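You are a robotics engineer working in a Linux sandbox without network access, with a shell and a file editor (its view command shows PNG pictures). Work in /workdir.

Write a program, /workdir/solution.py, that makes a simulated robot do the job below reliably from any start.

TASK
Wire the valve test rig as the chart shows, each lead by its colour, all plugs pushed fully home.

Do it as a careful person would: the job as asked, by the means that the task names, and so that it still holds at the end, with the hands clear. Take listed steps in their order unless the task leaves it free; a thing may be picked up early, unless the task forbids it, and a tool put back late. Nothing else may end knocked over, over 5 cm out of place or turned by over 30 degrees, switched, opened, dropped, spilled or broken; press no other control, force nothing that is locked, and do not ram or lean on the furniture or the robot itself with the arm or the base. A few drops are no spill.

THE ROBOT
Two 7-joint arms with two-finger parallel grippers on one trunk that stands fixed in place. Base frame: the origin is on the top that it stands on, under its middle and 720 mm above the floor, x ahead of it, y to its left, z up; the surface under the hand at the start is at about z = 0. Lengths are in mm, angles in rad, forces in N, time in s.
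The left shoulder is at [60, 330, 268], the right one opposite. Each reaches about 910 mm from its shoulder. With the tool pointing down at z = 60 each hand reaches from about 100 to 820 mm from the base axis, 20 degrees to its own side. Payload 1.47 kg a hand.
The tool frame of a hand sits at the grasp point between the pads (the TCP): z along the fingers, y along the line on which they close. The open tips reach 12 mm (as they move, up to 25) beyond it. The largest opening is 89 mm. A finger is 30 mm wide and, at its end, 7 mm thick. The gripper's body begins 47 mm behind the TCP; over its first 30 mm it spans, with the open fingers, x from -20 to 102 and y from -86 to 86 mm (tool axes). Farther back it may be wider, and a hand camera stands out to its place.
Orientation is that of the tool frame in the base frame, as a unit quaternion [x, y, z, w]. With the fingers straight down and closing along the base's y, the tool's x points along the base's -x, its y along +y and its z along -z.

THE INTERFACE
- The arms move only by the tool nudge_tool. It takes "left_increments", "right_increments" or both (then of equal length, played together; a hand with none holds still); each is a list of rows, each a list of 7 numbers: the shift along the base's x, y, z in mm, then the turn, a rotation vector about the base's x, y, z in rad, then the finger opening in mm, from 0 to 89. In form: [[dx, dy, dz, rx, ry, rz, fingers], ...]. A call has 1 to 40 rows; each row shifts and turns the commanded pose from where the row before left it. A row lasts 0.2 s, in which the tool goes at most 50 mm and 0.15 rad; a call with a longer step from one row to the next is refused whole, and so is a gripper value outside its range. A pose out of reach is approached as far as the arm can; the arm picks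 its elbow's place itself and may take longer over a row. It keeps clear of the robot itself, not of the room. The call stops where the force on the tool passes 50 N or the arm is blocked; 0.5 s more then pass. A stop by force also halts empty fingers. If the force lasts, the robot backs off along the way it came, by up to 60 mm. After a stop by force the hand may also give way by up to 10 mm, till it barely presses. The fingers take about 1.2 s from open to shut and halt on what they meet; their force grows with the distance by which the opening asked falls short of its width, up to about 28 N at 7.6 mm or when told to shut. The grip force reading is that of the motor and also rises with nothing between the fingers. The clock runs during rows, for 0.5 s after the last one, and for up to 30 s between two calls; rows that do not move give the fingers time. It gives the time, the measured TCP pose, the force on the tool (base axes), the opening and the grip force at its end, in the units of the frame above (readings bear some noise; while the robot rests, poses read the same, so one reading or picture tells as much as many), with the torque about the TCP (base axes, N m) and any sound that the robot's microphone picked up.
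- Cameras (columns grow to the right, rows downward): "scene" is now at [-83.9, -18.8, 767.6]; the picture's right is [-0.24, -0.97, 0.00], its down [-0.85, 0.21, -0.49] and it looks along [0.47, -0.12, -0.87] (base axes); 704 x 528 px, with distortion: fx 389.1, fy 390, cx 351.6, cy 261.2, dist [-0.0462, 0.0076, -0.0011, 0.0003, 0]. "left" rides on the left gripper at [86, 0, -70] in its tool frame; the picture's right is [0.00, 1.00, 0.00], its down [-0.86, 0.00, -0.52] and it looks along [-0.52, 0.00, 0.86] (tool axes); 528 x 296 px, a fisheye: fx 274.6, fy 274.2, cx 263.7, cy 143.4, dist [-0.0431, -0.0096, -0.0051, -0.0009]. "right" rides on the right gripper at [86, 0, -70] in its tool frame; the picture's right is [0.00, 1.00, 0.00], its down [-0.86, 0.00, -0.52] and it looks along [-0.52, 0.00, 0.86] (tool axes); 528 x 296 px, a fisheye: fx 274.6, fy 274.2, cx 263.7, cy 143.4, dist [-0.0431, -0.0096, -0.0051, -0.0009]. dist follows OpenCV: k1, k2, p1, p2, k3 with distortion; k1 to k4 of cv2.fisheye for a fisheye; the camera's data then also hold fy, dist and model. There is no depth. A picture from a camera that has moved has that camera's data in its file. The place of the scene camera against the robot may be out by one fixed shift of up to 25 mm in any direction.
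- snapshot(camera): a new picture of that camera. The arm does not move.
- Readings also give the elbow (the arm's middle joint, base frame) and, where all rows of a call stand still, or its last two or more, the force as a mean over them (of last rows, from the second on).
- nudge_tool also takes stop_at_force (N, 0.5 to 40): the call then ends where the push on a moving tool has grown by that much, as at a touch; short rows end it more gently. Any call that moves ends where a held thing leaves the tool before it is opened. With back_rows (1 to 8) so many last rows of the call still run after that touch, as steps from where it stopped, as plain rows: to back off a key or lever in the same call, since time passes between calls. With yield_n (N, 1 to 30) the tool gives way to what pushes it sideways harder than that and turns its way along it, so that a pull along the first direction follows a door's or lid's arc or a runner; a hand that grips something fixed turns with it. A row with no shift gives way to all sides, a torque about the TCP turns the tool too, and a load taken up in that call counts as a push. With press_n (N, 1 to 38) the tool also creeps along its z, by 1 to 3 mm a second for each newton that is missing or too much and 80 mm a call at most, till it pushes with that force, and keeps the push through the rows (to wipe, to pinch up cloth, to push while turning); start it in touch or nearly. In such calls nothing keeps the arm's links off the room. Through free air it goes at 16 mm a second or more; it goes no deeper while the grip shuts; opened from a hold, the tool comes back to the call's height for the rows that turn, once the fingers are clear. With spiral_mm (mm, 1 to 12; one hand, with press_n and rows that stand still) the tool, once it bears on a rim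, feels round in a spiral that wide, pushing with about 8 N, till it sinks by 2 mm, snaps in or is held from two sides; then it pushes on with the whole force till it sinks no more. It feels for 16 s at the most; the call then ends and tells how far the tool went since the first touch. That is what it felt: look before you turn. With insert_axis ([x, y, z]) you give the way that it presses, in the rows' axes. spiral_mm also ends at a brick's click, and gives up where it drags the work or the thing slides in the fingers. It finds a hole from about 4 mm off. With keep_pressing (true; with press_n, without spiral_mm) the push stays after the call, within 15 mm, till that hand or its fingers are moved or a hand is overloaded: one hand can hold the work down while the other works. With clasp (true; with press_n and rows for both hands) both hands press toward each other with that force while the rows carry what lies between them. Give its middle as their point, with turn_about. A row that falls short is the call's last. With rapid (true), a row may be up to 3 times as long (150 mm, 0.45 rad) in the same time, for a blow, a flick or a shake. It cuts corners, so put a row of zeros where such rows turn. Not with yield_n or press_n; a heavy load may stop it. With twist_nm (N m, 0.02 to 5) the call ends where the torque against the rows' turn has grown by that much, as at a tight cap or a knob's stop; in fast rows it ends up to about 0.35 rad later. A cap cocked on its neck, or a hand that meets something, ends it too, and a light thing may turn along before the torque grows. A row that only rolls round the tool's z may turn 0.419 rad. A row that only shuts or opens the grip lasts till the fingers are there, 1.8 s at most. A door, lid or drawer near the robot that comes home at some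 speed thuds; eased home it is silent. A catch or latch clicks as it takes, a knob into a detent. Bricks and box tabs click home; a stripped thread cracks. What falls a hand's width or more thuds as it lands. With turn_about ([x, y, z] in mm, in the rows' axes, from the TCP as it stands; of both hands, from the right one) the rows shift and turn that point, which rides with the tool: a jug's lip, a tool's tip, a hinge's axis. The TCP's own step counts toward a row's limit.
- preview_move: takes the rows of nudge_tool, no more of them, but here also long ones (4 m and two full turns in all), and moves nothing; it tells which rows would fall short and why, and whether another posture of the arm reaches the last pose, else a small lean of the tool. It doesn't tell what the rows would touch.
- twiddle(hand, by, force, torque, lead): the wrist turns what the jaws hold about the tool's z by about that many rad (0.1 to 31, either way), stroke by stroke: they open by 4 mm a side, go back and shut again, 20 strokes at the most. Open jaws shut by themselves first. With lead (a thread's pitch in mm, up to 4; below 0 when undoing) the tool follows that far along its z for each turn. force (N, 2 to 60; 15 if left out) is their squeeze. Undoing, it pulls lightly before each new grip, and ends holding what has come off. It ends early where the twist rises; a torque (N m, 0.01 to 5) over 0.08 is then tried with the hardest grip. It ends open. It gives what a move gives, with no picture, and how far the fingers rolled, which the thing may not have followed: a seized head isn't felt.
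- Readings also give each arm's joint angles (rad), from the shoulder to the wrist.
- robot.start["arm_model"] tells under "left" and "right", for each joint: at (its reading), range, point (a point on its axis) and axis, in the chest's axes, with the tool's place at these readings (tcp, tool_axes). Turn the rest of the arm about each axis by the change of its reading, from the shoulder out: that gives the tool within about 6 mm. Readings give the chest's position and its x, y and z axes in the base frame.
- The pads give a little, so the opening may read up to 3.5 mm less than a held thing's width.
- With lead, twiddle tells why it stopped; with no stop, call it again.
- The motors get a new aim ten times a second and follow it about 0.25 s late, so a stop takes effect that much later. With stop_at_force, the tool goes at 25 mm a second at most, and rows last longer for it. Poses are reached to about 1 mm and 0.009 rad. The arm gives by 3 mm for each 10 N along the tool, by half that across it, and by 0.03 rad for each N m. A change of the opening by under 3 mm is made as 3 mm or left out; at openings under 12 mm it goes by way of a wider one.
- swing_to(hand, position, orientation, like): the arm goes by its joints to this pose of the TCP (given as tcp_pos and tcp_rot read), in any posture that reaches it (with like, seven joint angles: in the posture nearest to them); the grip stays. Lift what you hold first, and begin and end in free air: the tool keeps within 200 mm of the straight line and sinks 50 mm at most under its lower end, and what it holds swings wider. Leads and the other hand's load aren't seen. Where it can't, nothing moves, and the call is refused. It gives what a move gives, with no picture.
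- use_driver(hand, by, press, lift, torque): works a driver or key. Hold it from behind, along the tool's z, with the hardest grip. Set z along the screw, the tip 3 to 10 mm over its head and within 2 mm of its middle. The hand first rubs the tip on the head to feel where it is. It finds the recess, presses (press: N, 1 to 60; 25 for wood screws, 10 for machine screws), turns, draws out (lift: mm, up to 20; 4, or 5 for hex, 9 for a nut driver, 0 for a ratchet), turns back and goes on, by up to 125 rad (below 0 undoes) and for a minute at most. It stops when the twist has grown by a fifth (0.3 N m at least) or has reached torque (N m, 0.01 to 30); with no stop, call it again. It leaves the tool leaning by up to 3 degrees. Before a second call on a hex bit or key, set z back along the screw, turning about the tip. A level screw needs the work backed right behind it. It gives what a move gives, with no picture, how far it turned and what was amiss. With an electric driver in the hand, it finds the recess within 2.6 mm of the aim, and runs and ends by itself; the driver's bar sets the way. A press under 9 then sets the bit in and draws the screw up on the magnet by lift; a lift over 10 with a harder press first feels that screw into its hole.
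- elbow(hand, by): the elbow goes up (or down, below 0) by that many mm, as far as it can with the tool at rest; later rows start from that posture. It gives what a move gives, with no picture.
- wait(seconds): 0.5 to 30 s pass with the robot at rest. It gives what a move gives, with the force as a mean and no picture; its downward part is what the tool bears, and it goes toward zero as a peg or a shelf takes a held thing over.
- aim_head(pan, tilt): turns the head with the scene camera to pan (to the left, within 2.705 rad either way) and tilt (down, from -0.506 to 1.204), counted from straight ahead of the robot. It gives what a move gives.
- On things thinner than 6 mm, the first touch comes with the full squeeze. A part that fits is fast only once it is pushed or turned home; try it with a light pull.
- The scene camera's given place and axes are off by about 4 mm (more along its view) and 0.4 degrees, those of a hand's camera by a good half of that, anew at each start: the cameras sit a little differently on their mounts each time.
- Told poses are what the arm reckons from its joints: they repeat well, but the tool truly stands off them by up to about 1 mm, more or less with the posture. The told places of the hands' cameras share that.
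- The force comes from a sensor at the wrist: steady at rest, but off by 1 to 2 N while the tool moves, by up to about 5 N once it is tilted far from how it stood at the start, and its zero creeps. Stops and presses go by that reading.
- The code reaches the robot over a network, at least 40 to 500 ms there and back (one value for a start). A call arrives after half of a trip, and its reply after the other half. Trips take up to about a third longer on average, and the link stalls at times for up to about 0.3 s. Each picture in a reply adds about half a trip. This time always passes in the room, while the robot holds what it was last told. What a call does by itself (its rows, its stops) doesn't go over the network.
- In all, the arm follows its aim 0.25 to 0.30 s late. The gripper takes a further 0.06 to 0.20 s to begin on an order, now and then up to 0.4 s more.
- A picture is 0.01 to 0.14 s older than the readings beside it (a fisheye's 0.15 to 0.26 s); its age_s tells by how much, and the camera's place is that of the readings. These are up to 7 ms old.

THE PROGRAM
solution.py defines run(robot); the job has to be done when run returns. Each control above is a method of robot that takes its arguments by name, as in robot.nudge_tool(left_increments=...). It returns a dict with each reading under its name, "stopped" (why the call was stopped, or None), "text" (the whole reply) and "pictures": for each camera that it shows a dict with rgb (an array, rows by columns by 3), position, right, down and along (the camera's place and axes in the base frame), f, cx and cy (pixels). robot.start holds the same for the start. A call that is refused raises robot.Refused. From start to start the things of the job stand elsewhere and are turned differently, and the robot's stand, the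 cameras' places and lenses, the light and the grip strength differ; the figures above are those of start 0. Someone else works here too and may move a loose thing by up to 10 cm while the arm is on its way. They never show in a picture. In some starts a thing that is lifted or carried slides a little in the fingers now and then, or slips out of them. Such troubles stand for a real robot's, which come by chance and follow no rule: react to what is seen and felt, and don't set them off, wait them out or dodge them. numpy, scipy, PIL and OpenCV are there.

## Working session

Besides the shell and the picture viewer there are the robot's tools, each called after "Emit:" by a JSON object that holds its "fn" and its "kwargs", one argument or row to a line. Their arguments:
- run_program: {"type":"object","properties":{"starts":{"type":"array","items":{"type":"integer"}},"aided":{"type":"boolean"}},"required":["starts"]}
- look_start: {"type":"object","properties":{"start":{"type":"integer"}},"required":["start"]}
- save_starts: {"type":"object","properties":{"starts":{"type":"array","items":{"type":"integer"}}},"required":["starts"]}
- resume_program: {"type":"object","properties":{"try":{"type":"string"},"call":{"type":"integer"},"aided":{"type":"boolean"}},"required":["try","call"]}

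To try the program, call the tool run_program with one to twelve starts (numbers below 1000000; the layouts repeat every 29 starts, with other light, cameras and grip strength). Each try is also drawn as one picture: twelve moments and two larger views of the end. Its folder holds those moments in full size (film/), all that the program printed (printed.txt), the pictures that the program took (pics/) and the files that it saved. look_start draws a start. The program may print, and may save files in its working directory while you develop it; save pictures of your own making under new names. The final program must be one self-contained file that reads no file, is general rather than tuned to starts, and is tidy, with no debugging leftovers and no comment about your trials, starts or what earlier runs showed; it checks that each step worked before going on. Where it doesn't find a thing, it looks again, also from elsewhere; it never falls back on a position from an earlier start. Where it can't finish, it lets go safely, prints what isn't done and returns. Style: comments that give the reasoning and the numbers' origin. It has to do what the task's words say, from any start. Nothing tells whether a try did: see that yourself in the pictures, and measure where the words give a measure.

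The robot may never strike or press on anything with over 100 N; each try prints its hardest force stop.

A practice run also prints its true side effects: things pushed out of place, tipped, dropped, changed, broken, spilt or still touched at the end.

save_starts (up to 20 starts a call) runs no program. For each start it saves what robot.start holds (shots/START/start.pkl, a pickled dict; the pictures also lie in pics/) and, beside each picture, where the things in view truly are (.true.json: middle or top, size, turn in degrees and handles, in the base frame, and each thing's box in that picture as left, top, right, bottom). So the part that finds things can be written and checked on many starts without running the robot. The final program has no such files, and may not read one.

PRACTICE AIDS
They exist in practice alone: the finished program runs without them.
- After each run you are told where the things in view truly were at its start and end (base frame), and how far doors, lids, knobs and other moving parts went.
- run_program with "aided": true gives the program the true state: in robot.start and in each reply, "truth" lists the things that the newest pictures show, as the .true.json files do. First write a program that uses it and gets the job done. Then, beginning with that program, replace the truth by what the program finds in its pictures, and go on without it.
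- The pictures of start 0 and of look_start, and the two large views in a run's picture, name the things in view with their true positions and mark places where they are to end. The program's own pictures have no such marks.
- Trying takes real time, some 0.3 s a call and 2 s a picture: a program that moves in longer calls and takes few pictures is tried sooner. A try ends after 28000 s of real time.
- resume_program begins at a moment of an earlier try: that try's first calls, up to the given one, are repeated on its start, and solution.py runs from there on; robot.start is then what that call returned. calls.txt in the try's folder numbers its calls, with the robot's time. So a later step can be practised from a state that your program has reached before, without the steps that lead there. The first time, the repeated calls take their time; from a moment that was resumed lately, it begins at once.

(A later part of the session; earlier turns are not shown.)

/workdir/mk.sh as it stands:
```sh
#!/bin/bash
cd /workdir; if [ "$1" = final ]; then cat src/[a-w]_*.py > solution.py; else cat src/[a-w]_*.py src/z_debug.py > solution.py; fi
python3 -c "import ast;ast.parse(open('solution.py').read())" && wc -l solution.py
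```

```bash
cd /workdir && ./mk.sh && wc -l solution.py src/*.py && ls runs 2>/dev/null | tail; ls
```

```text
1652 solution.py
  1652 solution.py
   124 src/a_base.py
   174 src/b_cam.py
   110 src/c_rig.py
   187 src/d_plug.py
   131 src/e_plan.py
   166 src/f_leads.py
   100 src/g_arm.py
   588 src/h_job.py
    72 src/z_debug.py
  3304 total
023_start16
024_start16
025_start11
025_start13
025_start16
025_start18
025_start19
025_start22
025_start4
025_start9
accepted.pkl
blk.sh
cam.py
dev.py
ed.py
f1.txt
f2.txt
fake.py
ins.py
kin.py
layouts.pkl
leads29.pkl
m1.py
mk.sh
mont.py
old
pics
prof.py
refused.pkl
rigs12.pkl
runs
shots
solution.py
src
src_v1
src_v2
src_v3
start0
t10.py
t11.py
t12.py
t13.py
t14.py
t14b.py
t15.py
t16.py
t17.py
t18.py
t19.py
t2.py
t20.py
t21.py
t22.py
t23.py
t24.py
t3.py
t30.py
t31.py
t32.py
t33.py
t34.py
t4.py
t40.py
t41.py
t42.py
t43.py
t44.py
t45.py
t46.py
t47.py
t48.py
t49.py
t5.py
t50.py
t51.py
t52.py
t53.py
t6.py
t7.py
t8.py
t9.py
t_ba.py
t_cal.py
v
zoom.py
```

```bash
cd /workdir && cat src/h_job.py
```

```text
# -------------------------------------------------------------------------------- the job

ROUNDS = 48                 # twelve plugs, and three times as many moves to spare
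HOVER = 75.0                # lift over the grip for looking and carrying
LOW = 25.0                  # lift for a last look; the fingertips pass over other leads here
ASTRIDE = 9.5               # an opening that passes a plug's cone but not its body
SHOULDER = 25.0             # this far back from their grip, the fingers' front meets the body's rear
# A socket's mouth draws in a pin from 2 mm off, so probes 3 mm apart leave no gap.
PROBES = 3.0 * np.array([(0, 0, 0), (0, 1, 0), (0, -1, 0), (0, 0.5, 0.87), (0, -0.5, 0.87),
                         (0, 0.5, -0.87), (0, -0.5, -0.87)])
ROLLS = np.radians((0, -15, 15))    # the plugs are round, so the hand may lean sideways
# Ways to pinch a cable, as the hand's tilt and its skew to the cable. Leaning as far as its
# camera allows and turned toward the panel, the hand gets to within 30 mm of it.
PINCHES = [(0.1, 0.0), (0.56, 0.0)] + [(0.56, way * skew) for skew in (0.3, 0.5, 0.7, 0.9) for way in (1, -1)]


def socket_tilt(name):
    """The hand leans back from the panel, more where a syringe stands over the socket."""
    return np.radians(14 if name in ("VALVE A HEAT", "VALVE B DRIVE") else 10)


def hovering(grip):
    """The way down to a grip."""
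    return [moved(grip, HOVER * Z), moved(grip, LOW * Z), grip]


class Job:
    def __init__(self, robot):
        self.robot = robot
        self.arms = [Arm(robot, hand) for hand in HANDS]
        self.rig, self.scene_mount, self.table = None, np.zeros(3), None
        self.close_views = []       # those taken since a lead was last touched
        self.ends = []
        for socket, port in CHART:
            a, b = End(socket, False), End(port, True)
            a.mate, b.mate = b, a
            self.ends += [a, b]

    # ---- getting about

    def other(self, arm):
        return self.arms[arm is self.arms[0]]

    def plan(self, arm, waypoints, start=None, finish=None):
        """Postures for the steps along a route, or None if the hand or the arm has no room."""
        poses = steps(waypoints)
        if any(hand_gap(self.rig, pose) < -1 for pose in poses[start is not None:]):
            return None
        return plan_postures(self.rig, arm.hand, poses, self.other(arm).home, start, finish)

    def travel(self, arm, waypoints, then=()):
        """Swings through the waypoints, in postures from which those in then can be reached."""
        here = arm.pose
        here[3] = waypoints[0][3] + wrap(here[3] - waypoints[0][3])
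        chain = self.plan(arm, [here, *waypoints, *then], start=arm.joints)
        if chain is None:
            raise Setback(f"no way on for the {arm.hand} arm")
        for joints in chain[1:len(steps([here, *waypoints]))]:
            arm.swing(joints)

    def lane(self, pose, distance):
        """The pose, drawn back to at least this distance from the panel."""
        return moved(pose, -max(0, self.rig.from_base(pose[:3])[0] + distance) * self.rig.inward)

    def ways_up(self, arm, pose):
        """Routes from a pose up into free air: back from the panel, straight up, or away from the
        arm's own column."""
        def lifted(height):
            return np.r_[pose[:2], max(pose[2], height), pose[3:]]

        first = [lifted(103)] if pose[2] < 90 else []
        return [first + [top] for top in (self.lane(lifted(190), 110), lifted(250),
                                          moved(lifted(200), 90 * heading(arm.bearing(pose[:3]))))]

    def way_in(self, arm, poses):
        """Postures that lead the parked arm to the first of some poses so that it can go on
        through the rest, or None."""
        if self.plan(arm, poses[::-1]):
            for way in self.ways_up(arm, poses[0]):
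                chain = self.plan(arm, poses[::-1] + way, finish=arm.home)
                if chain:
                    return chain[::-1][:len(steps(poses[:1] + way))]
        return None

    def approach(self, arm, poses):
        way = self.way_in(arm, poses)
        if way is None:
            raise NoRoom(f"no way in for the {arm.hand} arm")
        for joints in way:
            arm.swing(joints)

    def way_home(self, arm):
        here = arm.pose
        return next(filter(None, (self.plan(arm, [here] + way, start=arm.joints, finish=arm.home)
                                  for way in [[]] + self.ways_up(arm, here))), None)

    def park(self, arm):
        """Takes the arm home: by a planned way if there is one, else back the way it came."""
        for planned in (True, False, True):
            with suppress(Setback):
                way = self.way_home(arm) if planned else None
                if way is None:
                    arm.retrace(0)
                for joints in way[1:] if way else ():
                    arm.swing(joints)
                if abs(arm.joints - arm.home).max() > 0.03:
                    arm.swing(arm.home)
                arm.trail = []
                return
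        raise Setback(f"the {arm.hand} arm cannot get back")

    def settle_in(self, arm):
        """Gives an arm its home, high beside the rig: out of the other's way, looking down on
        the leads."""
        place = vec(280, self.rig.origin[1] + 400 * arm.side, 450)
        pose = (*place, arm.bearing(place) + 0.45 * arm.side, -0.35, 0)
        options, cost = rate_postures(self.rig, arm.hand, pose, tuple(self.other(arm).home))
        if not len(options):
            raise Setback(f"no place for the {arm.hand} arm to wait")
        arm.home = options[(cost + 0.3 * ((options - arm.joints) ** 2).sum(1)).argmin()]
        self.park(arm)

    # ---- looking

    def scene_view(self):
        return View(self.robot.snapshot(camera="scene")["pictures"]["scene"], self.scene_mount)

    def look_from(self, arm, poses):
        """A list with the view from the first of some poses that the arm can reach."""
        views = []
        for pose in poses:
            if not views and self.way_in(arm, [pose]):
                with suppress(Setback):
                    self.approach(arm, [pose])
                    views.append(arm.look())
                self.park(arm)
        return views

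    def prepare(self):
        """Finds the rig, parks the arms, and calibrates the cameras and the sockets' place."""
        start = self.robot.start["pictures"]
        finger_views = {arm: [arm.view(start[arm.hand])] for arm in self.arms}
        self.rig = find_rig([View(start["scene"])])
        for pan in (0.0, -0.4, 0.4):
            if self.rig is None:
                self.robot.aim_head(pan=pan, tilt=1.0)
                self.rig = find_rig([self.scene_view()])
        if self.rig is None:
            raise Setback("the rig is not in sight")
        for arm in sorted(self.arms, key=lambda arm: arm.side * (self.rig.origin - arm.tcp)[1]):
            self.settle_in(arm)
        self.robot.aim_head(pan=0.0, tilt=1.15)
        for arm in self.arms:
            finger_views[arm].append(arm.look())
            arm.mount = calibrate_mount(finger_views[arm])
        views = [arm.view(finger_views[arm][-1].picture) for arm in self.arms]
        self.rig = find_rig(views, self.rig) or self.rig

        # Near the fingers, where they are calibrated, the hand cameras are good to 0.5 mm.
        views = []
        for arm in self.arms:
            views += self.look_from(arm, [
                np.r_[self.rig.to_base([-65, place * arm.side, 85]), self.rig.yaw, 0.2, 0]
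                for place in (145, 90, 0, -90)])
            arm.set_grip(OPEN)
        self.rig = find_rig(views, self.rig) or self.rig
        self.scene_mount = scene_mount(self.scene_view().picture, self.rig)

    def survey(self, more_views=()):
        views = [self.scene_view()] + [arm.look() for arm in self.arms]
        self.table = Table(self.rig, views + self.close_views[-3:] + list(more_views))
        for colour in RADIUS:
            match_plugs(self.table, [end for end in self.ends if end.colour == colour])
        for end in self.ends:
            if end.seated:      # from afar, only a plug that has gone altogether shows
                fit = seat_fit(self.rig, views, end)
                end.usual_fit = end.usual_fit or fit
                end.doubtful |= fit < min(0.6 * end.usual_fit, 0.28)

    def inspect(self):
        """Looks at the seated plugs from close by, a unit or half the controller at a time, and
        doubts those that are not seen flush with the panel."""
        for low, high in ((150, 350), (0, 150), (-150, 0), (-350, -150)):
            ends = [end for end in self.ends if end.seated and low < end.place < high]
            place = self.rig.to_base([-45, (low + high) / 2, 150])
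            views = []
            for arm in sorted(self.arms, key=lambda arm: -arm.side * place[1]):
                if ends and not views:
                    views = self.look_from(arm, [np.r_[place, self.rig.yaw + turned, 0.3, 0]
                                                 for turned in (0, 0.4, -0.4)])
            for end in ends:
                end.doubtful = not (views and looks_home(self.rig, views[0], end))

    def look_around(self):
        """Nearer views: of both ends of the rig, of its middle, and beside the mast."""
        views = []
        for arm in self.arms:
            for place in (self.rig.to_base([-100, 400 * arm.side, 250]),
                          self.rig.to_base([-120, 160 * arm.side, 230]), vec(230, 110 * arm.side, 230)):
                views += self.look_from(arm, [np.r_[place, arm.bearing(place) + turned * arm.side, -0.3, 0]
                                              for turned in (0.4, 1.0, -0.4)])
        return views

    # ---- choosing

    def seat_pose(self, arm, end, roll, held=None):
        """The hand's pose with the plug home. held is the body's middle in the tool frame, if it
        is in the hand already."""
        angles = (self.rig.yaw, socket_tilt(end.name), roll)
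        if held is None:
            held = CORNER + (GRIP_BACK * X + RADIUS[end.colour] * Z) @ tool_axes(0, angles[1])
        home = self.rig.socket(end.name) - BODY / 2 * self.rig.inward + arm.aim_error
        return np.r_[home - tool_axes(*angles) @ held, angles]

    def before_socket(self, end, seat):
        """The way in to a seat: from above the neighbouring plugs, with the pin 16 mm from the panel."""
        front = moved(seat, -(PIN[end.colour] + 16) * self.rig.inward)
        return [moved(front, 35 * Z), front, seat]

    def behind_plug(self, seat):
        """The way in to the rear of a seated plug."""
        behind = moved(seat, -(SHOULDER + 10) * self.rig.inward)
        return [moved(behind, 35 * Z), behind, moved(seat, -SHOULDER * self.rig.inward)]

    def carry_routes(self, end, grip, seat):
        """Routes from a grip to a seat that keep the hand off the rig and the cable slack."""
        lifted, final = moved(grip, HOVER * Z), self.before_socket(end, seat)
        for distance, share in grid((100, 150, 70), (0.5, 0.25, 0)):
            route = [lifted, self.lane(lifted + share * (final[0] - lifted), distance),
                     self.lane(final[0], min(distance, 100)), final[0]]
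            poses = steps(route)
            span = [np.linalg.norm(fingertips(pose) - end.mate.plug.tail)
                    for pose in [grip] + poses] if end.mate.seated else [0]
            if (max(span) < max(CABLE_SPAN, span[0] + 8)
                    and all(hand_gap(self.rig, pose) > 3 for pose in poses)):
                yield route + final[1:]

    def grips(self, end, plug, looped=False):
        """Ways to pick up a plug and plug it in, best first: arm, grip and the hand's roll at the
        socket. The plug is turned the short way from how its lead runs, unless it is looped."""
        grip = plug.grip(np.sign(end.place) * (0.6 if end.at_port else -0.6), socket_tilt(end.name))
        grip[3] -= 2 * np.pi * looped * np.sign(grip[3])
        if hand_gap(self.rig, grip) < 3:
            return
        leftward = grip[3] + self.rig.socket(end.name)[1] / 400
        arms = [arm for arm in sorted(self.arms, key=lambda arm: -arm.side * leftward)
                if self.plan(arm, hovering(grip))]
        for roll in ROLLS:
            for arm in arms:
                seat = self.seat_pose(arm, end, roll)
                if self.plan(arm, self.before_socket(end, seat)) and any(
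                        self.way_in(arm, hovering(grip) + route)
                        for route in islice(self.carry_routes(end, grip, seat), 4)):
                    yield arm, grip, roll

    def pinches(self, stretch):
        """Ways to pinch a stretch of cable, best first: arm and grip. If it is pinched askew, the
        plug had better trail behind the hand, where it is turned away from the panel."""
        found = []
        for way, arm in product((np.pi, 0), self.arms):
            for rank, (tilt, skew) in enumerate(PINCHES):
                grip = stretch.grip(stretch.yaw + way + skew, tilt)
                if hand_gap(self.rig, grip, stretch.opening(grip)) > 2.5 and self.way_in(arm, hovering(grip)):
                    found.append((abs(skew) * (100 if way else 150) + 20 * (rank > 0), arm, grip))
                    break
        return sorted(found, key=lambda entry: entry[0])

    def handles(self, end, course):
        """The pieces of a lead by which its plug might be moved, and how far behind it they are."""
        if not end.awkward:
            yield Body(end.plug), 0
        arc = np.r_[0, np.linalg.norm(np.diff(course, axis=0), axis=1).cumsum()]
        for back in (20, 38, 58, 80, 105, 135, 170, 210):
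            if back < arc[-1] - 60:
                front, centre, rear = course[np.searchsorted(arc, back + vec(-14, 0, 14))]
                if self.table.cover(end.colour)[self.table.index(centre)] > 0.3:
                    yield Stretch(end.colour, centre, unit(front - rear)), back

    def tows(self, end, margin=16):
        """Ways to pinch a lead, that far from all others, and draw its plug to a free place where
        it can be taken: arm, grip, the piece to pinch, and the pose that lays it down."""
        plug, mate, table = end.plug, end.mate, self.table
        course = table.course(plug, mate.plug.tail if mate.plug else self.rig.socket(mate.name))
        room = table.room(plug, course)
        shifts = grid(np.arange(-232, 233, 16), np.arange(-232, 233, 16), [0])
        pull = np.linalg.norm(shifts, axis=1)
        ideas = []
        for stretch, back in self.handles(end, course):
            centre = stretch.centre
            around = room[table.index(centre + np.outer((-14, 0, 14), stretch.axis))].min()
            pinches = around > margin + 6 * (back == 0) and self.pinches(stretch)
            if not pinches:
                continue
            # A trailing thing swings in behind the pull along a tractrix. If the hand turns by as
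< truncated lines 297-300 >
...) * np.exp(-pull / np.linalg.norm(trail))) - askew
            for share in (1, 0.5, 0) if back < 60 else (1,):
                goals, turns = centre + shifts, turn(Z, share * swung)
                rests, axes = goals + turns @ trail, turns @ plug.axis
                free = np.min([room[table.index(points)] + spare for points, spare in (
                    (goals, 6), (rests - 14 * axes, 0), (rests, 0),
                    (rests + (BODY / 2 + PIN[end.colour]) * axes, 12))], 0)
                fine = (free > 1.5 * margin) & (pull > 25) & ((abs(askew) < 2.2) | (back < 60))
                fine &= np.minimum(self.rig.gap(rests), column_gap(rests)) > 40
                if mate.seated:
                    fine &= np.linalg.norm(goals - mate.plug.tail, axis=1) < max(
                        CABLE_SPAN - back, np.linalg.norm(centre - mate.plug.tail))
                cost = (pull + 0.6 * back + 30 * abs(share * swung) + pinches[0][0]
                        - 3 * np.minimum(free, 40) - 10 * min(around, 20))
                ideas += [(cost[k], stretch, pinches, goals[k], share * swung[k], rests[k], axes[k])
                          for k in np.flatnonzero(fine)]

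        useless = []        # resting places from which the plug could not be plugged in
        for _, stretch, pinches, goal, turned, *rest in sorted(ideas, key=lambda idea: idea[0]):
            rest = Plug(end.colour, *rest)
            if len(useless) > 20:
                return
            if hand_gap(self.rig, rest.grip(0, socket_tilt(end.name))) < 18 or any(
                    np.linalg.norm(rest.centre - other.centre) < 35 and rest.axis @ other.axis > 0.95
                    for other in useless):
                continue
            if not any(self.grips(end, rest)):
                useless.append(rest)
                continue
            for _, arm, grip in pinches:
                # The hand ends along the cable, so that little of the bend springs back.
                yaw = grip[3] + wrap(2 * (stretch.yaw - grip[3])) / 2 + turned
                drop = Stretch(end.colour, goal, heading(yaw)).grip(yaw, grip[4])
                if hand_gap(self.rig, drop) > 5 and self.way_in(arm, hovering(grip) + self.tow_route(grip, drop)):
                    yield arm, grip, stretch, drop

    def tow_route(self, grip, drop):
        """The hand draws away first, and turns where it has more room."""
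        halfway = np.r_[(grip[:3] + drop[:3]) / 2, grip[3:]]
        return [moved(pose, LOW * Z) for pose in (grip, halfway, drop)] + [drop]

    def to_do(self):
        """Open ends in the order of work. The controller's sockets are filled from the outside
        in and the ports from the inside out, so that no cable hangs before an empty socket."""
        return sorted((end for end in self.ends if not end.seated), key=lambda end: (
            len(end.tried) // 3, end.at_port, abs(end.place) * (1 if end.at_port else -1)))

    def moves(self, thorough):
        """What can be done next, best first: action, end, arm, grip, the action's other arguments."""
        for end, roll, arm in product(self.ends, ROLLS, self.arms):
            seat = self.seat_pose(arm, end, roll)
            if end.doubtful and self.way_in(arm, self.behind_plug(seat)):
                yield self.press, end, arm, seat
        ends = [end for end in self.to_do() if end.loose]
        for end in ends:    # what is stuck by the panel comes out before other leads close it in
            if (self.rig.gap(end.plug.centre) < 80 and (end.mate.seated or not end.at_port)
                    and len(end.tried) < 3 and not any(self.grips(end, end.plug))):
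                yield from ((self.tow, end, *way) for way in self.tows(end))
        for end in ends:
            if not end.awkward:
                yield from ((self.connect, end, *way) for way in self.grips(end, end.plug))
            yield from ((self.tow, end, *way) for way in self.tows(end))
        for looped, end in product((False, True), ends):
            yield from ((self.connect, end, *way) for way in self.grips(end, end.plug, looped))
        for end in self.to_do():    # in a tight spot, or out of sight under other leads
            if end.loose or thorough and end.plug is not None:
                yield from ((self.tow, end, *way) for way in self.tows(end, 6))

    def next_move(self, thorough=False):
        """The best move that does not begin with a grip which has failed twice."""
        self.rig.boxes = np.array([*FIXTURES, *(end.box for end in self.ends
                                                if end.seated and not end.doubtful)])
        for move in self.moves(thorough):
            end, grip = move[1], move[3]
            if sum(np.linalg.norm((grip - old)[:3]) < 8 and abs(wrap(grip[3] - old[3])) < 0.3
                   for old in end.tried) < 2:
                return move
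        return None

    # ---- doing

    def touch_down(self, arm, pose):
        """Lowers the fingertips until they touch, and tells how far above the pose that was."""
        arm.go(moved(pose, -4 * Z), step=2, stop_at_force=3)
        return arm.tcp[2] - pose[2]

    def take(self, arm, piece, grip, then, wary=False):
        """Grips a piece of a lead that lies on the table, in a posture from which the poses in
        then can be reached. Returns the piece and the grip as the close views gave them."""
        arm.set_grip(piece.opening(grip))
        self.approach(arm, hovering(grip) + then)
        for reach in (27, 9):
            view = arm.look()
            if reach > 9:
                self.close_views.append(view)
            piece = piece.find_again(view, reach)
            if piece is None:
                raise Setback("the lead is not where it was seen")
            grip = piece.grip(*grip[3:5])
            gap = hand_gap(self.rig, grip, arm.grip)
            if gap < -1.5 or wary and reach > 9 and piece.hemmed_in(view):
                raise NoRoom("no room for the fingers")
            grip = moved(grip, min(gap - 1.5, 0) * self.rig.inward)     # the opening has 3 mm to spare
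            if reach > 9:
                self.travel(arm, [moved(grip, LOW * Z)], [grip] + then)
        self.close_views = []
        arm.go(moved(grip, 18 * Z), step=3, stop_at_force=4)
        if self.touch_down(arm, grip) > 2.5:
            raise NoRoom("a finger came down on something")
        opening = arm.grip
        arm.set_grip(SHUT)
        arm.taken_at = len(arm.trail)
        if not piece.fills(arm.opening):
            arm.set_grip(opening)
            raise NoRoom("the fingers did not take hold cleanly")
        return piece, grip

    def lift(self, arm, piece):
        arm.nudge(LOW * Z, step=8, stop_at_force=8)
        if arm.stopped or not piece.fills(arm.opening):
            raise Setback("the lead did not come up")

    def tow(self, end, arm, grip, stretch, drop):
        """Draws a plug along by its cable."""
        stretch, grip = self.take(arm, stretch, grip, self.tow_route(grip, drop))
        self.lift(arm, stretch)
        self.travel(arm, self.tow_route(grip, drop)[1:-1], [drop])
        if not stretch.fills(arm.opening):
            raise Setback("the cable slipped out")
        self.touch_down(arm, moved(drop, 6 * Z))
        arm.set_grip(stretch.opening(drop))

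    def push(self, arm, seat, pin):
        """Pushes the held plug toward its seat. Tells how deep its pin got, and whether it
        snapped home. The push bends the wrist, and a plug pushed askew jams: so each step gives
        way to the side force and turns the hand straight again, and a plug that sticks is rocked
        about the socket's mouth. Nose up comes first, since a lead that lay across something is
        gripped nose down."""
        inward, across, rest = self.rig.inward, self.rig.axes[:, 1], arm.force
        mouth = fingertips(seat) + (GRIP_BACK + BODY / 2) * inward + 7 * Z
        rocks = list(np.radians((2.5, 2.5, 2.5, -4, -3.5, -2.5, 2.5)))
        aim, spun, goal, since_snap, stuck = arm.tcp.copy(), np.zeros(3), seat.copy(), -1, False
        for count in range(40):
            push = (rest - arm.force) @ inward
            depth = pin + (fingertips(arm.pose) - fingertips(seat)) @ inward
            since_snap += since_snap >= 0 or (count > 0 and "snap" in arm.heard)
            # The catch takes up to 2 mm before the end, so two steps follow the snap. The pads
            # slip from about 35 N on.
            if since_snap == 2 or push > (34 if depth > 1.7 else 11) or depth > pin + 4:
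                break
            stuck |= push > 27
            rock = rocks.pop(0) if stuck and rocks and since_snap < 0 else 0.0
            ahead = np.clip((27 - push) / 2, -1, 2.7) if rock else 2.7 if count else 5.0
            shift = (ahead * inward + 0.3 * (arm.force - rest + push * inward)
                     + rock * np.cross(arm.tcp - mouth, across))
            spin = 0.6 * arm.spin_to(goal)
            aim, spun, goal[4] = aim + shift, spun + spin, goal[4] + rock
            arm.nudge(shift, spin - rock * across, still=2)
        arm.nudge(arm.tcp - aim, -spun, still=2)
        return depth, since_snap >= 0

    def shove(self, arm, seat):
        """Pushes a plug that hangs in its socket from behind, with the fingers astride its cone,
        where they cannot slip. Its tail droops, so they lift it until it runs straight. Tells
        how far from home they ended; below zero they met nothing."""
        inward, home = self.rig.inward, moved(seat, -SHOULDER * self.rig.inward)
        for force in (24, 40):
            arm.go(moved(home, -10 * inward), step=6, stop_at_force=8)
            arm.set_grip(ASTRIDE)
            rest, aim, spun = arm.force, arm.tcp.copy(), np.zeros(3)
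            for _ in range(30):
                push, short = (rest - arm.force) @ inward, (home[:3] - arm.tcp) @ inward
                if short < -5 or short < 2.3 and push > 20 or arm.tcp[2] > seat[2] + 3.5:
                    break
                shift = np.clip((force - push) / 2, -2, 2.7) * inward + (push > force - 8) * Z
                spin = 0.6 * arm.spin_to(seat)
                aim, spun = aim + shift, spun + spin
                arm.nudge(shift, spin, still=2)
            arm.nudge(arm.tcp - aim - 2 * inward, -spun)
            if short < 2.3:
                break
        arm.set_grip(OPEN)
        return short

    def insert(self, arm, end, seat):
        """Feels the pin into its socket, pushes the plug home and lets go. Otherwise the hand
        ends with the plug where it began."""
        inward, pin = self.rig.inward, PIN[end.colour]
        front = moved(seat, -(pin + 15) * inward)
        arm.go(front, step=12)
        arm.go(moved(seat, -(pin + 6) * inward), step=3, stop_at_force=5)
        for probe in PROBES if not arm.stopped else ():
            arm.go(moved(seat, self.rig.axes @ probe - (pin + 3.5) * inward), still=2)
            depth, home = self.push(arm, seat, pin)
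            if home:
                arm.aim_error += 0.5 * np.clip(fingertips(arm.pose) - fingertips(seat), -2, 2)
                arm.set_grip(OPEN)
                return
            if depth > max(pin - 7, 3.5):       # deep enough to hang there by itself
                arm.set_grip(OPEN)
                short = self.shove(arm, self.seat_pose(arm, end, seat[5]))
                if abs(short) < 2.3:
                    return
                arm.go(moved(seat, -max(short, 0) * inward), step=6, stop_at_force=8)
                arm.set_grip(SHUT)
            if depth > 1.7:
                break
            arm.nudge(-3 * inward)
        arm.go(front, step=4)
        arm.nudge(35 * Z, step=12)
        raise Setback("the plug did not go into its socket")

    def mark(self, end, seated):
        end.seated, end.loose, end.doubtful, end.usual_fit = seated, False, False, None
        end.plug = Plug(end.colour, self.rig.socket(end.name) - BODY / 2 * self.rig.inward, self.rig.inward)
        if seated:
            self.rig.boxes = np.array([*self.rig.boxes, end.box])

    def connect(self, end, arm, grip, roll):
        """Picks up a loose plug and plugs it in."""
        route = next(route for route in self.carry_routes(end, grip, self.seat_pose(arm, end, roll))
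                     if self.way_in(arm, hovering(grip) + route))
        end.plug, grip = self.take(arm, end.plug, grip, route, wary=not end.awkward)
        seat = self.seat_pose(arm, end, roll, (end.plug.centre - arm.tcp) @ arm.axes * (1, 0, 1))
        self.lift(arm, end.plug)
        self.travel(arm, [moved(grip, HOVER * Z)] + route[1:-2], self.before_socket(end, seat))
        if not end.plug.fills(arm.opening):
            raise Setback("the plug slipped out")
        self.insert(arm, end, seat)
        self.mark(end, True)
        arm.nudge(LOW * Z, step=12)

    def press(self, end, arm, seat):
        """Feels whether a plug that looks amiss is home, and pushes it there."""
        way = self.behind_plug(seat)
        arm.set_grip(OPEN)
        self.approach(arm, way)
        arm.go(way[1], step=5, stop_at_force=6)
        short = self.shove(arm, seat) if not arm.stopped else np.inf
        arm.nudge(35 * Z, step=12)
        if short >= 2.3:
            raise Setback("the plug does not go fully home")
        self.mark(end, short > -5)

    def let_go(self, arm):
        """Puts what the hand still holds back where it came from, and parks the arm."""
        if arm.loaded:
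            with suppress(Setback):
                arm.retrace(arm.taken_at)
            self.touch_down(arm, grip_pose(fingertips(arm.pose), *arm.pose[3:]))
        if arm.grip == SHUT:
            arm.set_grip(OPEN)
        if fingertips(arm.pose)[2] < LOW - 5:
            arm.nudge(LOW * Z, step=12)
        self.park(arm)

    def work(self):
        inspected = False
        for _ in range(ROUNDS):
            self.survey()
            move = self.next_move()
            if move is None and self.to_do():
                self.survey(self.look_around())
                move = self.next_move(thorough=True)
            if move is None and not inspected:
                self.inspect()
                move, inspected = self.next_move(), True
            if move is None:
                return
            action, end, arm, grip, *arguments = move
            end.tried.append(grip)
            inspected &= action == self.press
            try:
                action(end, arm, grip, *arguments)
            except Setback as setback:
                print(f"{end.name}: {setback}")
                end.awkward |= isinstance(setback, NoRoom)
            self.let_go(arm)


def run(robot):
    job = Job(robot)
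    try:
        job.prepare()
        job.work()
    except (Setback, robot.Refused) as reason:
        print("Stopped:", reason)
    missing = [end.name for end in job.ends if end.doubtful or not end.seated]
    print("Not known to be home: " + ", ".join(missing) if missing else "All twelve plugs are home.")
```

```bash
cd /workdir && cat src/a_base.py src/g_arm.py src/z_debug.py
```

```text
from contextlib import suppress
from functools import cached_property, lru_cache
from itertools import islice, permutations, product

import cv2
import numpy as np
from scipy import ndimage, optimize, sparse
from scipy.sparse import csgraph
from scipy.spatial.distance import cdist
from scipy.spatial.transform import Rotation

HANDS = ("left", "right")
SIDE = {"left": 1.0, "right": -1.0}
X, Y, Z = np.eye(3)


def vec(*values):
    return np.array(values, float)


def unit(v):
    return v / np.linalg.norm(v, axis=-1, keepdims=True)


def wrap(angle):
    return (angle + np.pi) % (2 * np.pi) - np.pi


def turn(axis, angle):
    """Rotation matrix about a unit axis; a stack of them for an array of angles."""
    return Rotation.from_rotvec(np.multiply.outer(angle, axis)).as_matrix()


def heading(yaw):
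    return vec(np.cos(yaw), np.sin(yaw), 0.0)


def box_distance(points, boxes):
    """Distance to the nearest of several boxes, each given by its low and high corner."""
    gaps = (points[..., k, None] - np.clip(points[..., k, None], *boxes[:, :, k].T) for k in range(3))
    return np.sqrt(sum(gap ** 2 for gap in gaps).min(-1))


def behind_boxes(points, eye, boxes):
    """Whether any box stands between the eye and each point."""
    share = (boxes - points[:, None, None]) / (eye - points + 1e-9)[:, None, None]
    return (np.maximum(share.min(2).max(2), 0) < np.minimum(share.max(2).min(2), 1)).any(1)


def segment_distance(points, a, b):
    along = np.clip(((points - a) * (b - a)).sum(-1) / (((b - a) ** 2).sum(-1) + 1e-9), 0, 1)
    return np.linalg.norm(points - a - along[..., None] * (b - a), axis=-1)


def tool_axes(yaw, tilt, roll=0.0):
    """Tool frame for a plug that points along yaw: the fingers close across it and lean
    forward by tilt, the camera is behind it, and roll leans the hand about the plug."""
    return turn(Z, yaw) @ turn(X, roll) @ turn(Y, -tilt) @ np.diag([-1.0, 1.0, -1.0])


# ---------------------------------------------------------------------------- kinematics

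# Link offsets with all joints at zero, read off robot.start["arm_model"]. The joints turn
# about z, y, z, y, z, y, z; on the left arm the z joints count the other way.
UPPER_ARM = vec(52.5, 0.0, 293.0)
FOREARM = vec(-77.5, 0.0, 342.5)
WRIST_TO_TCP = vec(-76.0, 0.0, 246.9)
JOINT_LOW = vec(-3.054, -2.024, -3.054, -0.052, -3.054, -1.658, -3.054)
JOINT_HIGH = vec(3.054, 2.059, 3.054, 3.159, 3.054, 3.106, 3.054)


def shoulder(hand):
    return vec(60.0, 330.0 * SIDE[hand], 268.0)


def forward(hand, joints):
    """Elbow, wrist, TCP and tool axes for rows of seven joint angles."""
    q = np.atleast_2d(joints) * np.where(np.arange(7) % 2, 1.0, -SIDE[hand])
    frame = turn(Z, q[:, 0]) @ turn(Y, q[:, 1]) @ turn(Z, q[:, 2])
    elbow = shoulder(hand) + frame @ UPPER_ARM
    frame = frame @ turn(Y, q[:, 3])
    wrist = elbow + frame @ FOREARM
    frame = frame @ turn(Z, q[:, 4]) @ turn(Y, q[:, 5])
    return elbow, wrist, wrist + frame @ WRIST_TO_TCP, frame @ turn(Z, q[:, 6] + np.pi)


def postures(hand, tcp, axes, step=0.05):
    """All postures that reach a pose, sampled over the last joint. That joint fixes the wrist
    point, the wrist's distance fixes the elbow's bend, and the arm then swivels about the
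    shoulder-wrist line until the axes of joints 5 and 6 are square."""
    sign = -SIDE[hand]
    q7 = np.arange(-2.95, 2.951, step)
    frame6 = axes @ turn(Z, -np.pi - sign * q7)
    line = tcp - frame6 @ WRIST_TO_TCP - shoulder(hand)
    a, b = np.linalg.norm(UPPER_ARM), np.linalg.norm(FOREARM)
    cos_bend = ((line ** 2).sum(1) - a * a - b * b) / (2 * a * b)
    q4 = (np.arccos(np.clip(cos_bend, -1, 1)) + np.arctan2(UPPER_ARM[0], UPPER_ARM[2])
          - np.arctan2(FOREARM[0], FOREARM[2]))
    bend = turn(Y, q4)
    along, local = unit(line), unit(UPPER_ARM + bend @ FOREARM)
    normal = np.cross(local, Y)
    axis5, axis6 = bend[:, :, 2], frame6[:, :, 1]
    lengthwise = (axis6 * along).sum(1)
    e1 = unit(axis6 - lengthwise[:, None] * along)
    cos_swivel = (-(axis5 * local).sum(1) * lengthwise
                  / ((axis5 * normal).sum(1) * (axis6 * e1).sum(1)))
    solvable = (abs(cos_bend) < 1) & (abs(cos_swivel) < 1)
    sin_swivel = np.sqrt(np.clip(1 - cos_swivel ** 2, 0, 1))
    found = []
    for way in (1, -1):
        n = cos_swivel[:, None] * e1 + way * sin_swivel[:, None] * np.cross(along, e1)
        frame3 = (np.stack([along, np.cross(n, along), n], 2)
                  @ np.stack([local, np.broadcast_to(Y, local.shape), normal], 1))
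        rest = (frame3 @ bend).transpose(0, 2, 1) @ frame6
        for lean in (1, -1):
            q = np.stack([sign * np.arctan2(lean * frame3[:, 1, 2], lean * frame3[:, 0, 2]),
                          lean * np.arccos(np.clip(frame3[:, 2, 2], -1, 1)),
                          sign * np.arctan2(lean * frame3[:, 2, 1], -lean * frame3[:, 2, 0]),
                          q4,
                          sign * np.arctan2(-rest[:, 0, 1], rest[:, 1, 1]),
                          np.arctan2(-rest[:, 2, 0], rest[:, 2, 2]),
                          q7], 1)
            found.append(q[solvable & ((q > JOINT_LOW + 0.04) & (q < JOINT_HIGH - 0.04)).all(1)])
    return np.concatenate(found)


# -------------------------------------------------------------------------------- an arm

class Setback(Exception):
    """A step did not work. The job goes on from a new look at the table."""


class NoRoom(Setback):
    """A plug cannot be handled where it lies."""


class Arm:
    """An arm with its gripper and camera, and its latest readings."""

    def __init__(self, robot, hand):
        self.robot, self.hand, self.side = robot, hand, SIDE[hand]
        self.read(robot.start)
        self.mount = np.zeros(3)            # correction of the camera's place
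        self.aim_error = np.zeros(3)        # how far off it found the sockets so far
        self.grip = 89.0                    # the opening asked
        self.home = self.joints             # where it rests while the other arm works
        self.trail = []                     # the postures that it swung from since it left home
        self.taken_at = 0                   # the trail's length when it last gripped something

    def read(self, reply):
        self.tcp, self.force, self.moment, self.joints = (
            vec(*reply[f"{self.hand}_{name}"]) for name in ("tcp_pos", "force", "moment", "joint angles"))
        self.axes = Rotation.from_quat(reply[self.hand + "_tcp_rot"]).as_matrix()
        self.opening, self.stopped = reply[self.hand + "_opening"], reply.get("stopped") or ""
        self.heard = str(reply.get("heard"))

    def bearing(self, point):
        x, y, _ = point - shoulder(self.hand)
        return np.arctan2(y, x)

    @property
    def pose(self):
        yaw, roll, tilt = Rotation.from_matrix(self.axes * (-1, 1, -1)).as_euler("ZXY")
        return np.r_[self.tcp, yaw, -tilt, roll]

    @property
    def loaded(self):
        """Whether the fingers were told to shut and something keeps them apart."""
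        return self.grip == SHUT and self.opening > 1.5

    def nudge(self, shift=(0, 0, 0), spin=(0, 0, 0), step=25.0, still=0, **options):
        """Shifts and turns the commanded pose in rows of about step mm."""
        count = min(int(max(np.linalg.norm(shift) / step, np.linalg.norm(spin) / 0.12)) + 1, 36)
        row = (np.r_[shift, spin] / count).tolist()
        rows = [row + [self.grip]] * count + [[0.0] * 6 + [self.grip]] * still
        self.read(self.robot.nudge_tool(**{self.hand + "_increments": rows}, **options))
        if self.stopped and not options:
            raise Setback(f"the {self.hand} arm was {self.stopped}")

    def spin_to(self, pose):
        return Rotation.from_matrix(tool_axes(*pose[3:]) @ self.axes.T).as_rotvec()

    def go(self, pose, **options):
        self.nudge(pose[:3] - self.tcp, self.spin_to(pose), **options)

    def set_grip(self, opening):
        if opening != self.grip:
            self.grip = opening
            self.nudge()

    def swing(self, joints, wary=True):
        """Goes straight by its joints, in parts short enough for the robot to keep to them."""
        parts = int(abs((joints - self.joints) * (1, 1, 1, 1, 1, 1, 0.6)).max() / 0.8) + 1
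        for part in np.linspace(self.joints, joints, parts + 1)[1:]:
            tcp, axes = (rows[0] for rows in forward(self.hand, part)[2:])
            force = np.linalg.norm(self.force)
            self.trail.append(self.joints)
            try:
                self.read(self.robot.swing_to(
                    hand=self.hand, position=tcp.tolist(), like=part.tolist(),
                    orientation=Rotation.from_matrix(axes).as_quat().tolist()))
            except self.robot.Refused:      # a straight move may pass nearer to the robot itself
                self.nudge(tcp - self.tcp, Rotation.from_matrix(axes @ self.axes.T).as_rotvec())
            # A lead that trails freely pulls with less than 2 N.
            if (self.stopped or np.linalg.norm(self.tcp - tcp) > 15 or abs(self.joints - part).max() > 0.7
                    or wary and self.loaded and np.linalg.norm(self.force) > force + 5):
                raise Setback(f"the {self.hand} arm was held up")

    def retrace(self, length):
        """Goes back the way it came, till its trail is that short."""
        while len(self.trail) > length:
            before = self.trail[:-1]
            try:
                self.swing(self.trail[-1], wary=False)
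            finally:
                self.trail = before

    def view(self, picture):
        return View(picture, self.mount, (self.tcp, self.axes, self.opening))

    def look(self):
        """A picture from the hand, after a pause: it is older than the readings that place it."""
        self.nudge()
        return self.view(self.robot.snapshot(camera=self.hand)["pictures"][self.hand])


# ---- development only: a logging wrapper
import pickle as _pk, sys as _sys, traceback as _tb
np.set_printoptions(precision=1, suppress=True, linewidth=220)
_LOG = open('log.txt', 'w')
_print = print
def log(*a): _print(*a, file=_LOG, flush=True)
def print(*a): _print(*a); log('PRINT', *a)
class _Proxy:
    def __init__(s, robot):
        s._r, s.start, s.Refused, s.n, s.meta, s.last, s.job, s.states = robot, robot.start, robot.Refused, 0, [], robot.start, None, {}
    def __getattr__(s, name):
        def call(**kw):
            f = _sys._getframe(1); who = []
            while f and len(who) < 2:
                if isinstance(f.f_locals.get('self'), Job): who.append(f.f_code.co_name); s.job = f.f_locals['self']
                f = f.f_back
            who = '<'.join(who); s.n += 1
            try: r = getattr(s._r, name)(**kw)
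            except s.Refused as e:
                s.n -= 1; log(s.n, who, name, 'REFUSED', str(e)[:150], ','.join('%.2f' % v for v in kw.get('like', ()))); raise
            if name == 'snapshot':
                c = kw['camera']; p = r['pictures'][c]
                s.meta.append(dict(n=s.n, who=who, cam=c, pic={k: v for k, v in p.items() if k != 'rgb'}, truth=r.get('truth'),
                                   r={k: v for k, v in s.last.items() if k.startswith(c)}))
                log(s.n, who, 'snap', c); return r
            s.last = r
            h = kw.get('hand') or ('left' if 'left_increments' in kw else 'right')
            opts = ''.join(f' {k[:4]}' for k in kw if k in ('stop_at_force', 'spiral_mm'))
            rows = kw.get(h + '_increments'); cmd = np.sum(rows, 0)[:3] if rows else ''
            e = Rotation.from_matrix(Rotation.from_quat(r[h + '_tcp_rot']).as_matrix() * (-1, 1, -1)).as_euler('ZXY', degrees=True)
            q = vec(*r[h + '_joint angles']); o = HANDS[h == 'left']; gap = ''
            if s.job and s.job.rig: gap = 'gap %.0f q4 %.2f q7 %.2f' % (arm_gap(s.job.rig, h, q, vec(*r[o + '_joint angles']))[0], q[3], q[6]) + ' Q ' + ','.join('%.2f' % v for v in q)
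            log(s.n, f"t{r['time']:.0f}", who, h[0], name[:5] + opts, cmd, '->', np.array(r[h + '_tcp_pos']), e, 'F', np.array(r[h + '_force']),
                'M', np.round(100 * np.array(r[h + '_moment'])).astype(int), 'op', r[h + '_opening'], 'g', r[h + '_grasp_force'], gap, 'HEARD ' + str(r['heard']) if r.get('heard') else '', (r.get('stopped') or '')[:90])
            return r
        return call
def _state(job):
    return dict(rig=(*job.rig.origin[:2], job.rig.yaw), scene=job.scene_mount, left=job.arms[0].mount, right=job.arms[1].mount,
                aim=[a.aim_error.copy() for a in job.arms], home=[a.home.copy() for a in job.arms], ends=[{k: (list(v) if k == 'tried' else v if k != 'plug' or v is None else (v.colour, v.centre, v.axis, v.fit)) for k, v in vars(e).items() if k != 'mate'} for e in job.ends])
def _restore(job, st):
    job.rig, job.scene_mount = Rig(*st['rig']), st['scene']
    for a, e, q in zip(job.arms, st['aim'], st['home']): a.mount, a.aim_error, a.grip, a.home = st[a.hand], e.copy(), OPEN, q
    for e, d in zip(job.ends, st['ends']):
        vars(e).update(d); e.plug = d['plug'] and Plug(*d['plug'])
    job.rig.boxes = np.array([*FIXTURES, *(e.box for e in job.ends if e.seated)])
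_run, _survey, _prepare = run, Job.survey, Job.prepare
def _s(job, *a, **k):
    n = job.robot.n; job.robot.states[n] = _state(job)
    _survey(job, *a, **k)
    log('SURVEY', n, *[f"{e.name.replace('VALVE ', 'V').replace(' ', '')}:" + ('none' if not e.loose else '(%.0f,%.0f,%.0f|%.2f)' % (*job.rig.from_base(e.plug.centre)[:2], np.degrees(e.plug.yaw), e.plug.fit)) for e in job.to_do()])
def _wrap(name):
    inner = getattr(Job, name)
    def outer(job, end, arm, *a, **k):
        log('DO', job.robot.n, name, arm.hand, end.name, 'socket', job.rig.socket(end.name), 'aim', arm.aim_error, *[np.r_[job.rig.from_base(p[:3]), np.degrees(p[3:])] for p in a if isinstance(p, np.ndarray)], *['BODY' for p in a if isinstance(p, Body)]); return inner(job, end, arm, *a, **k)
    setattr(Job, name, outer)
for _n in ('connect', 'tow', 'press'): _wrap(_n)
def _p(job):
    if 'RESUME' in globals(): _restore(job, _pk.loads(RESUME))
    else: _prepare(job)
    log('RIG', job.rig.origin, np.degrees(job.rig.yaw), job.scene_mount, [a.mount for a in job.arms])
    job.robot.info = _state(job)
_lh = looks_home
def looks_home(rig, view, end):
    r = _lh(rig, view, end); log('INSPECT', end.name, r); return r
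Job.survey, Job.prepare = _s, _p
def run(robot):
    p = _Proxy(robot); p.info = None
    try: _run(p)
    except Exception: log(_tb.format_exc()); _print("CRASH", _tb.format_exc()[-150:])
    finally: _pk.dump(dict(meta=p.meta, info=p.info, states=p.states), open('meta.pkl', 'wb'))
```

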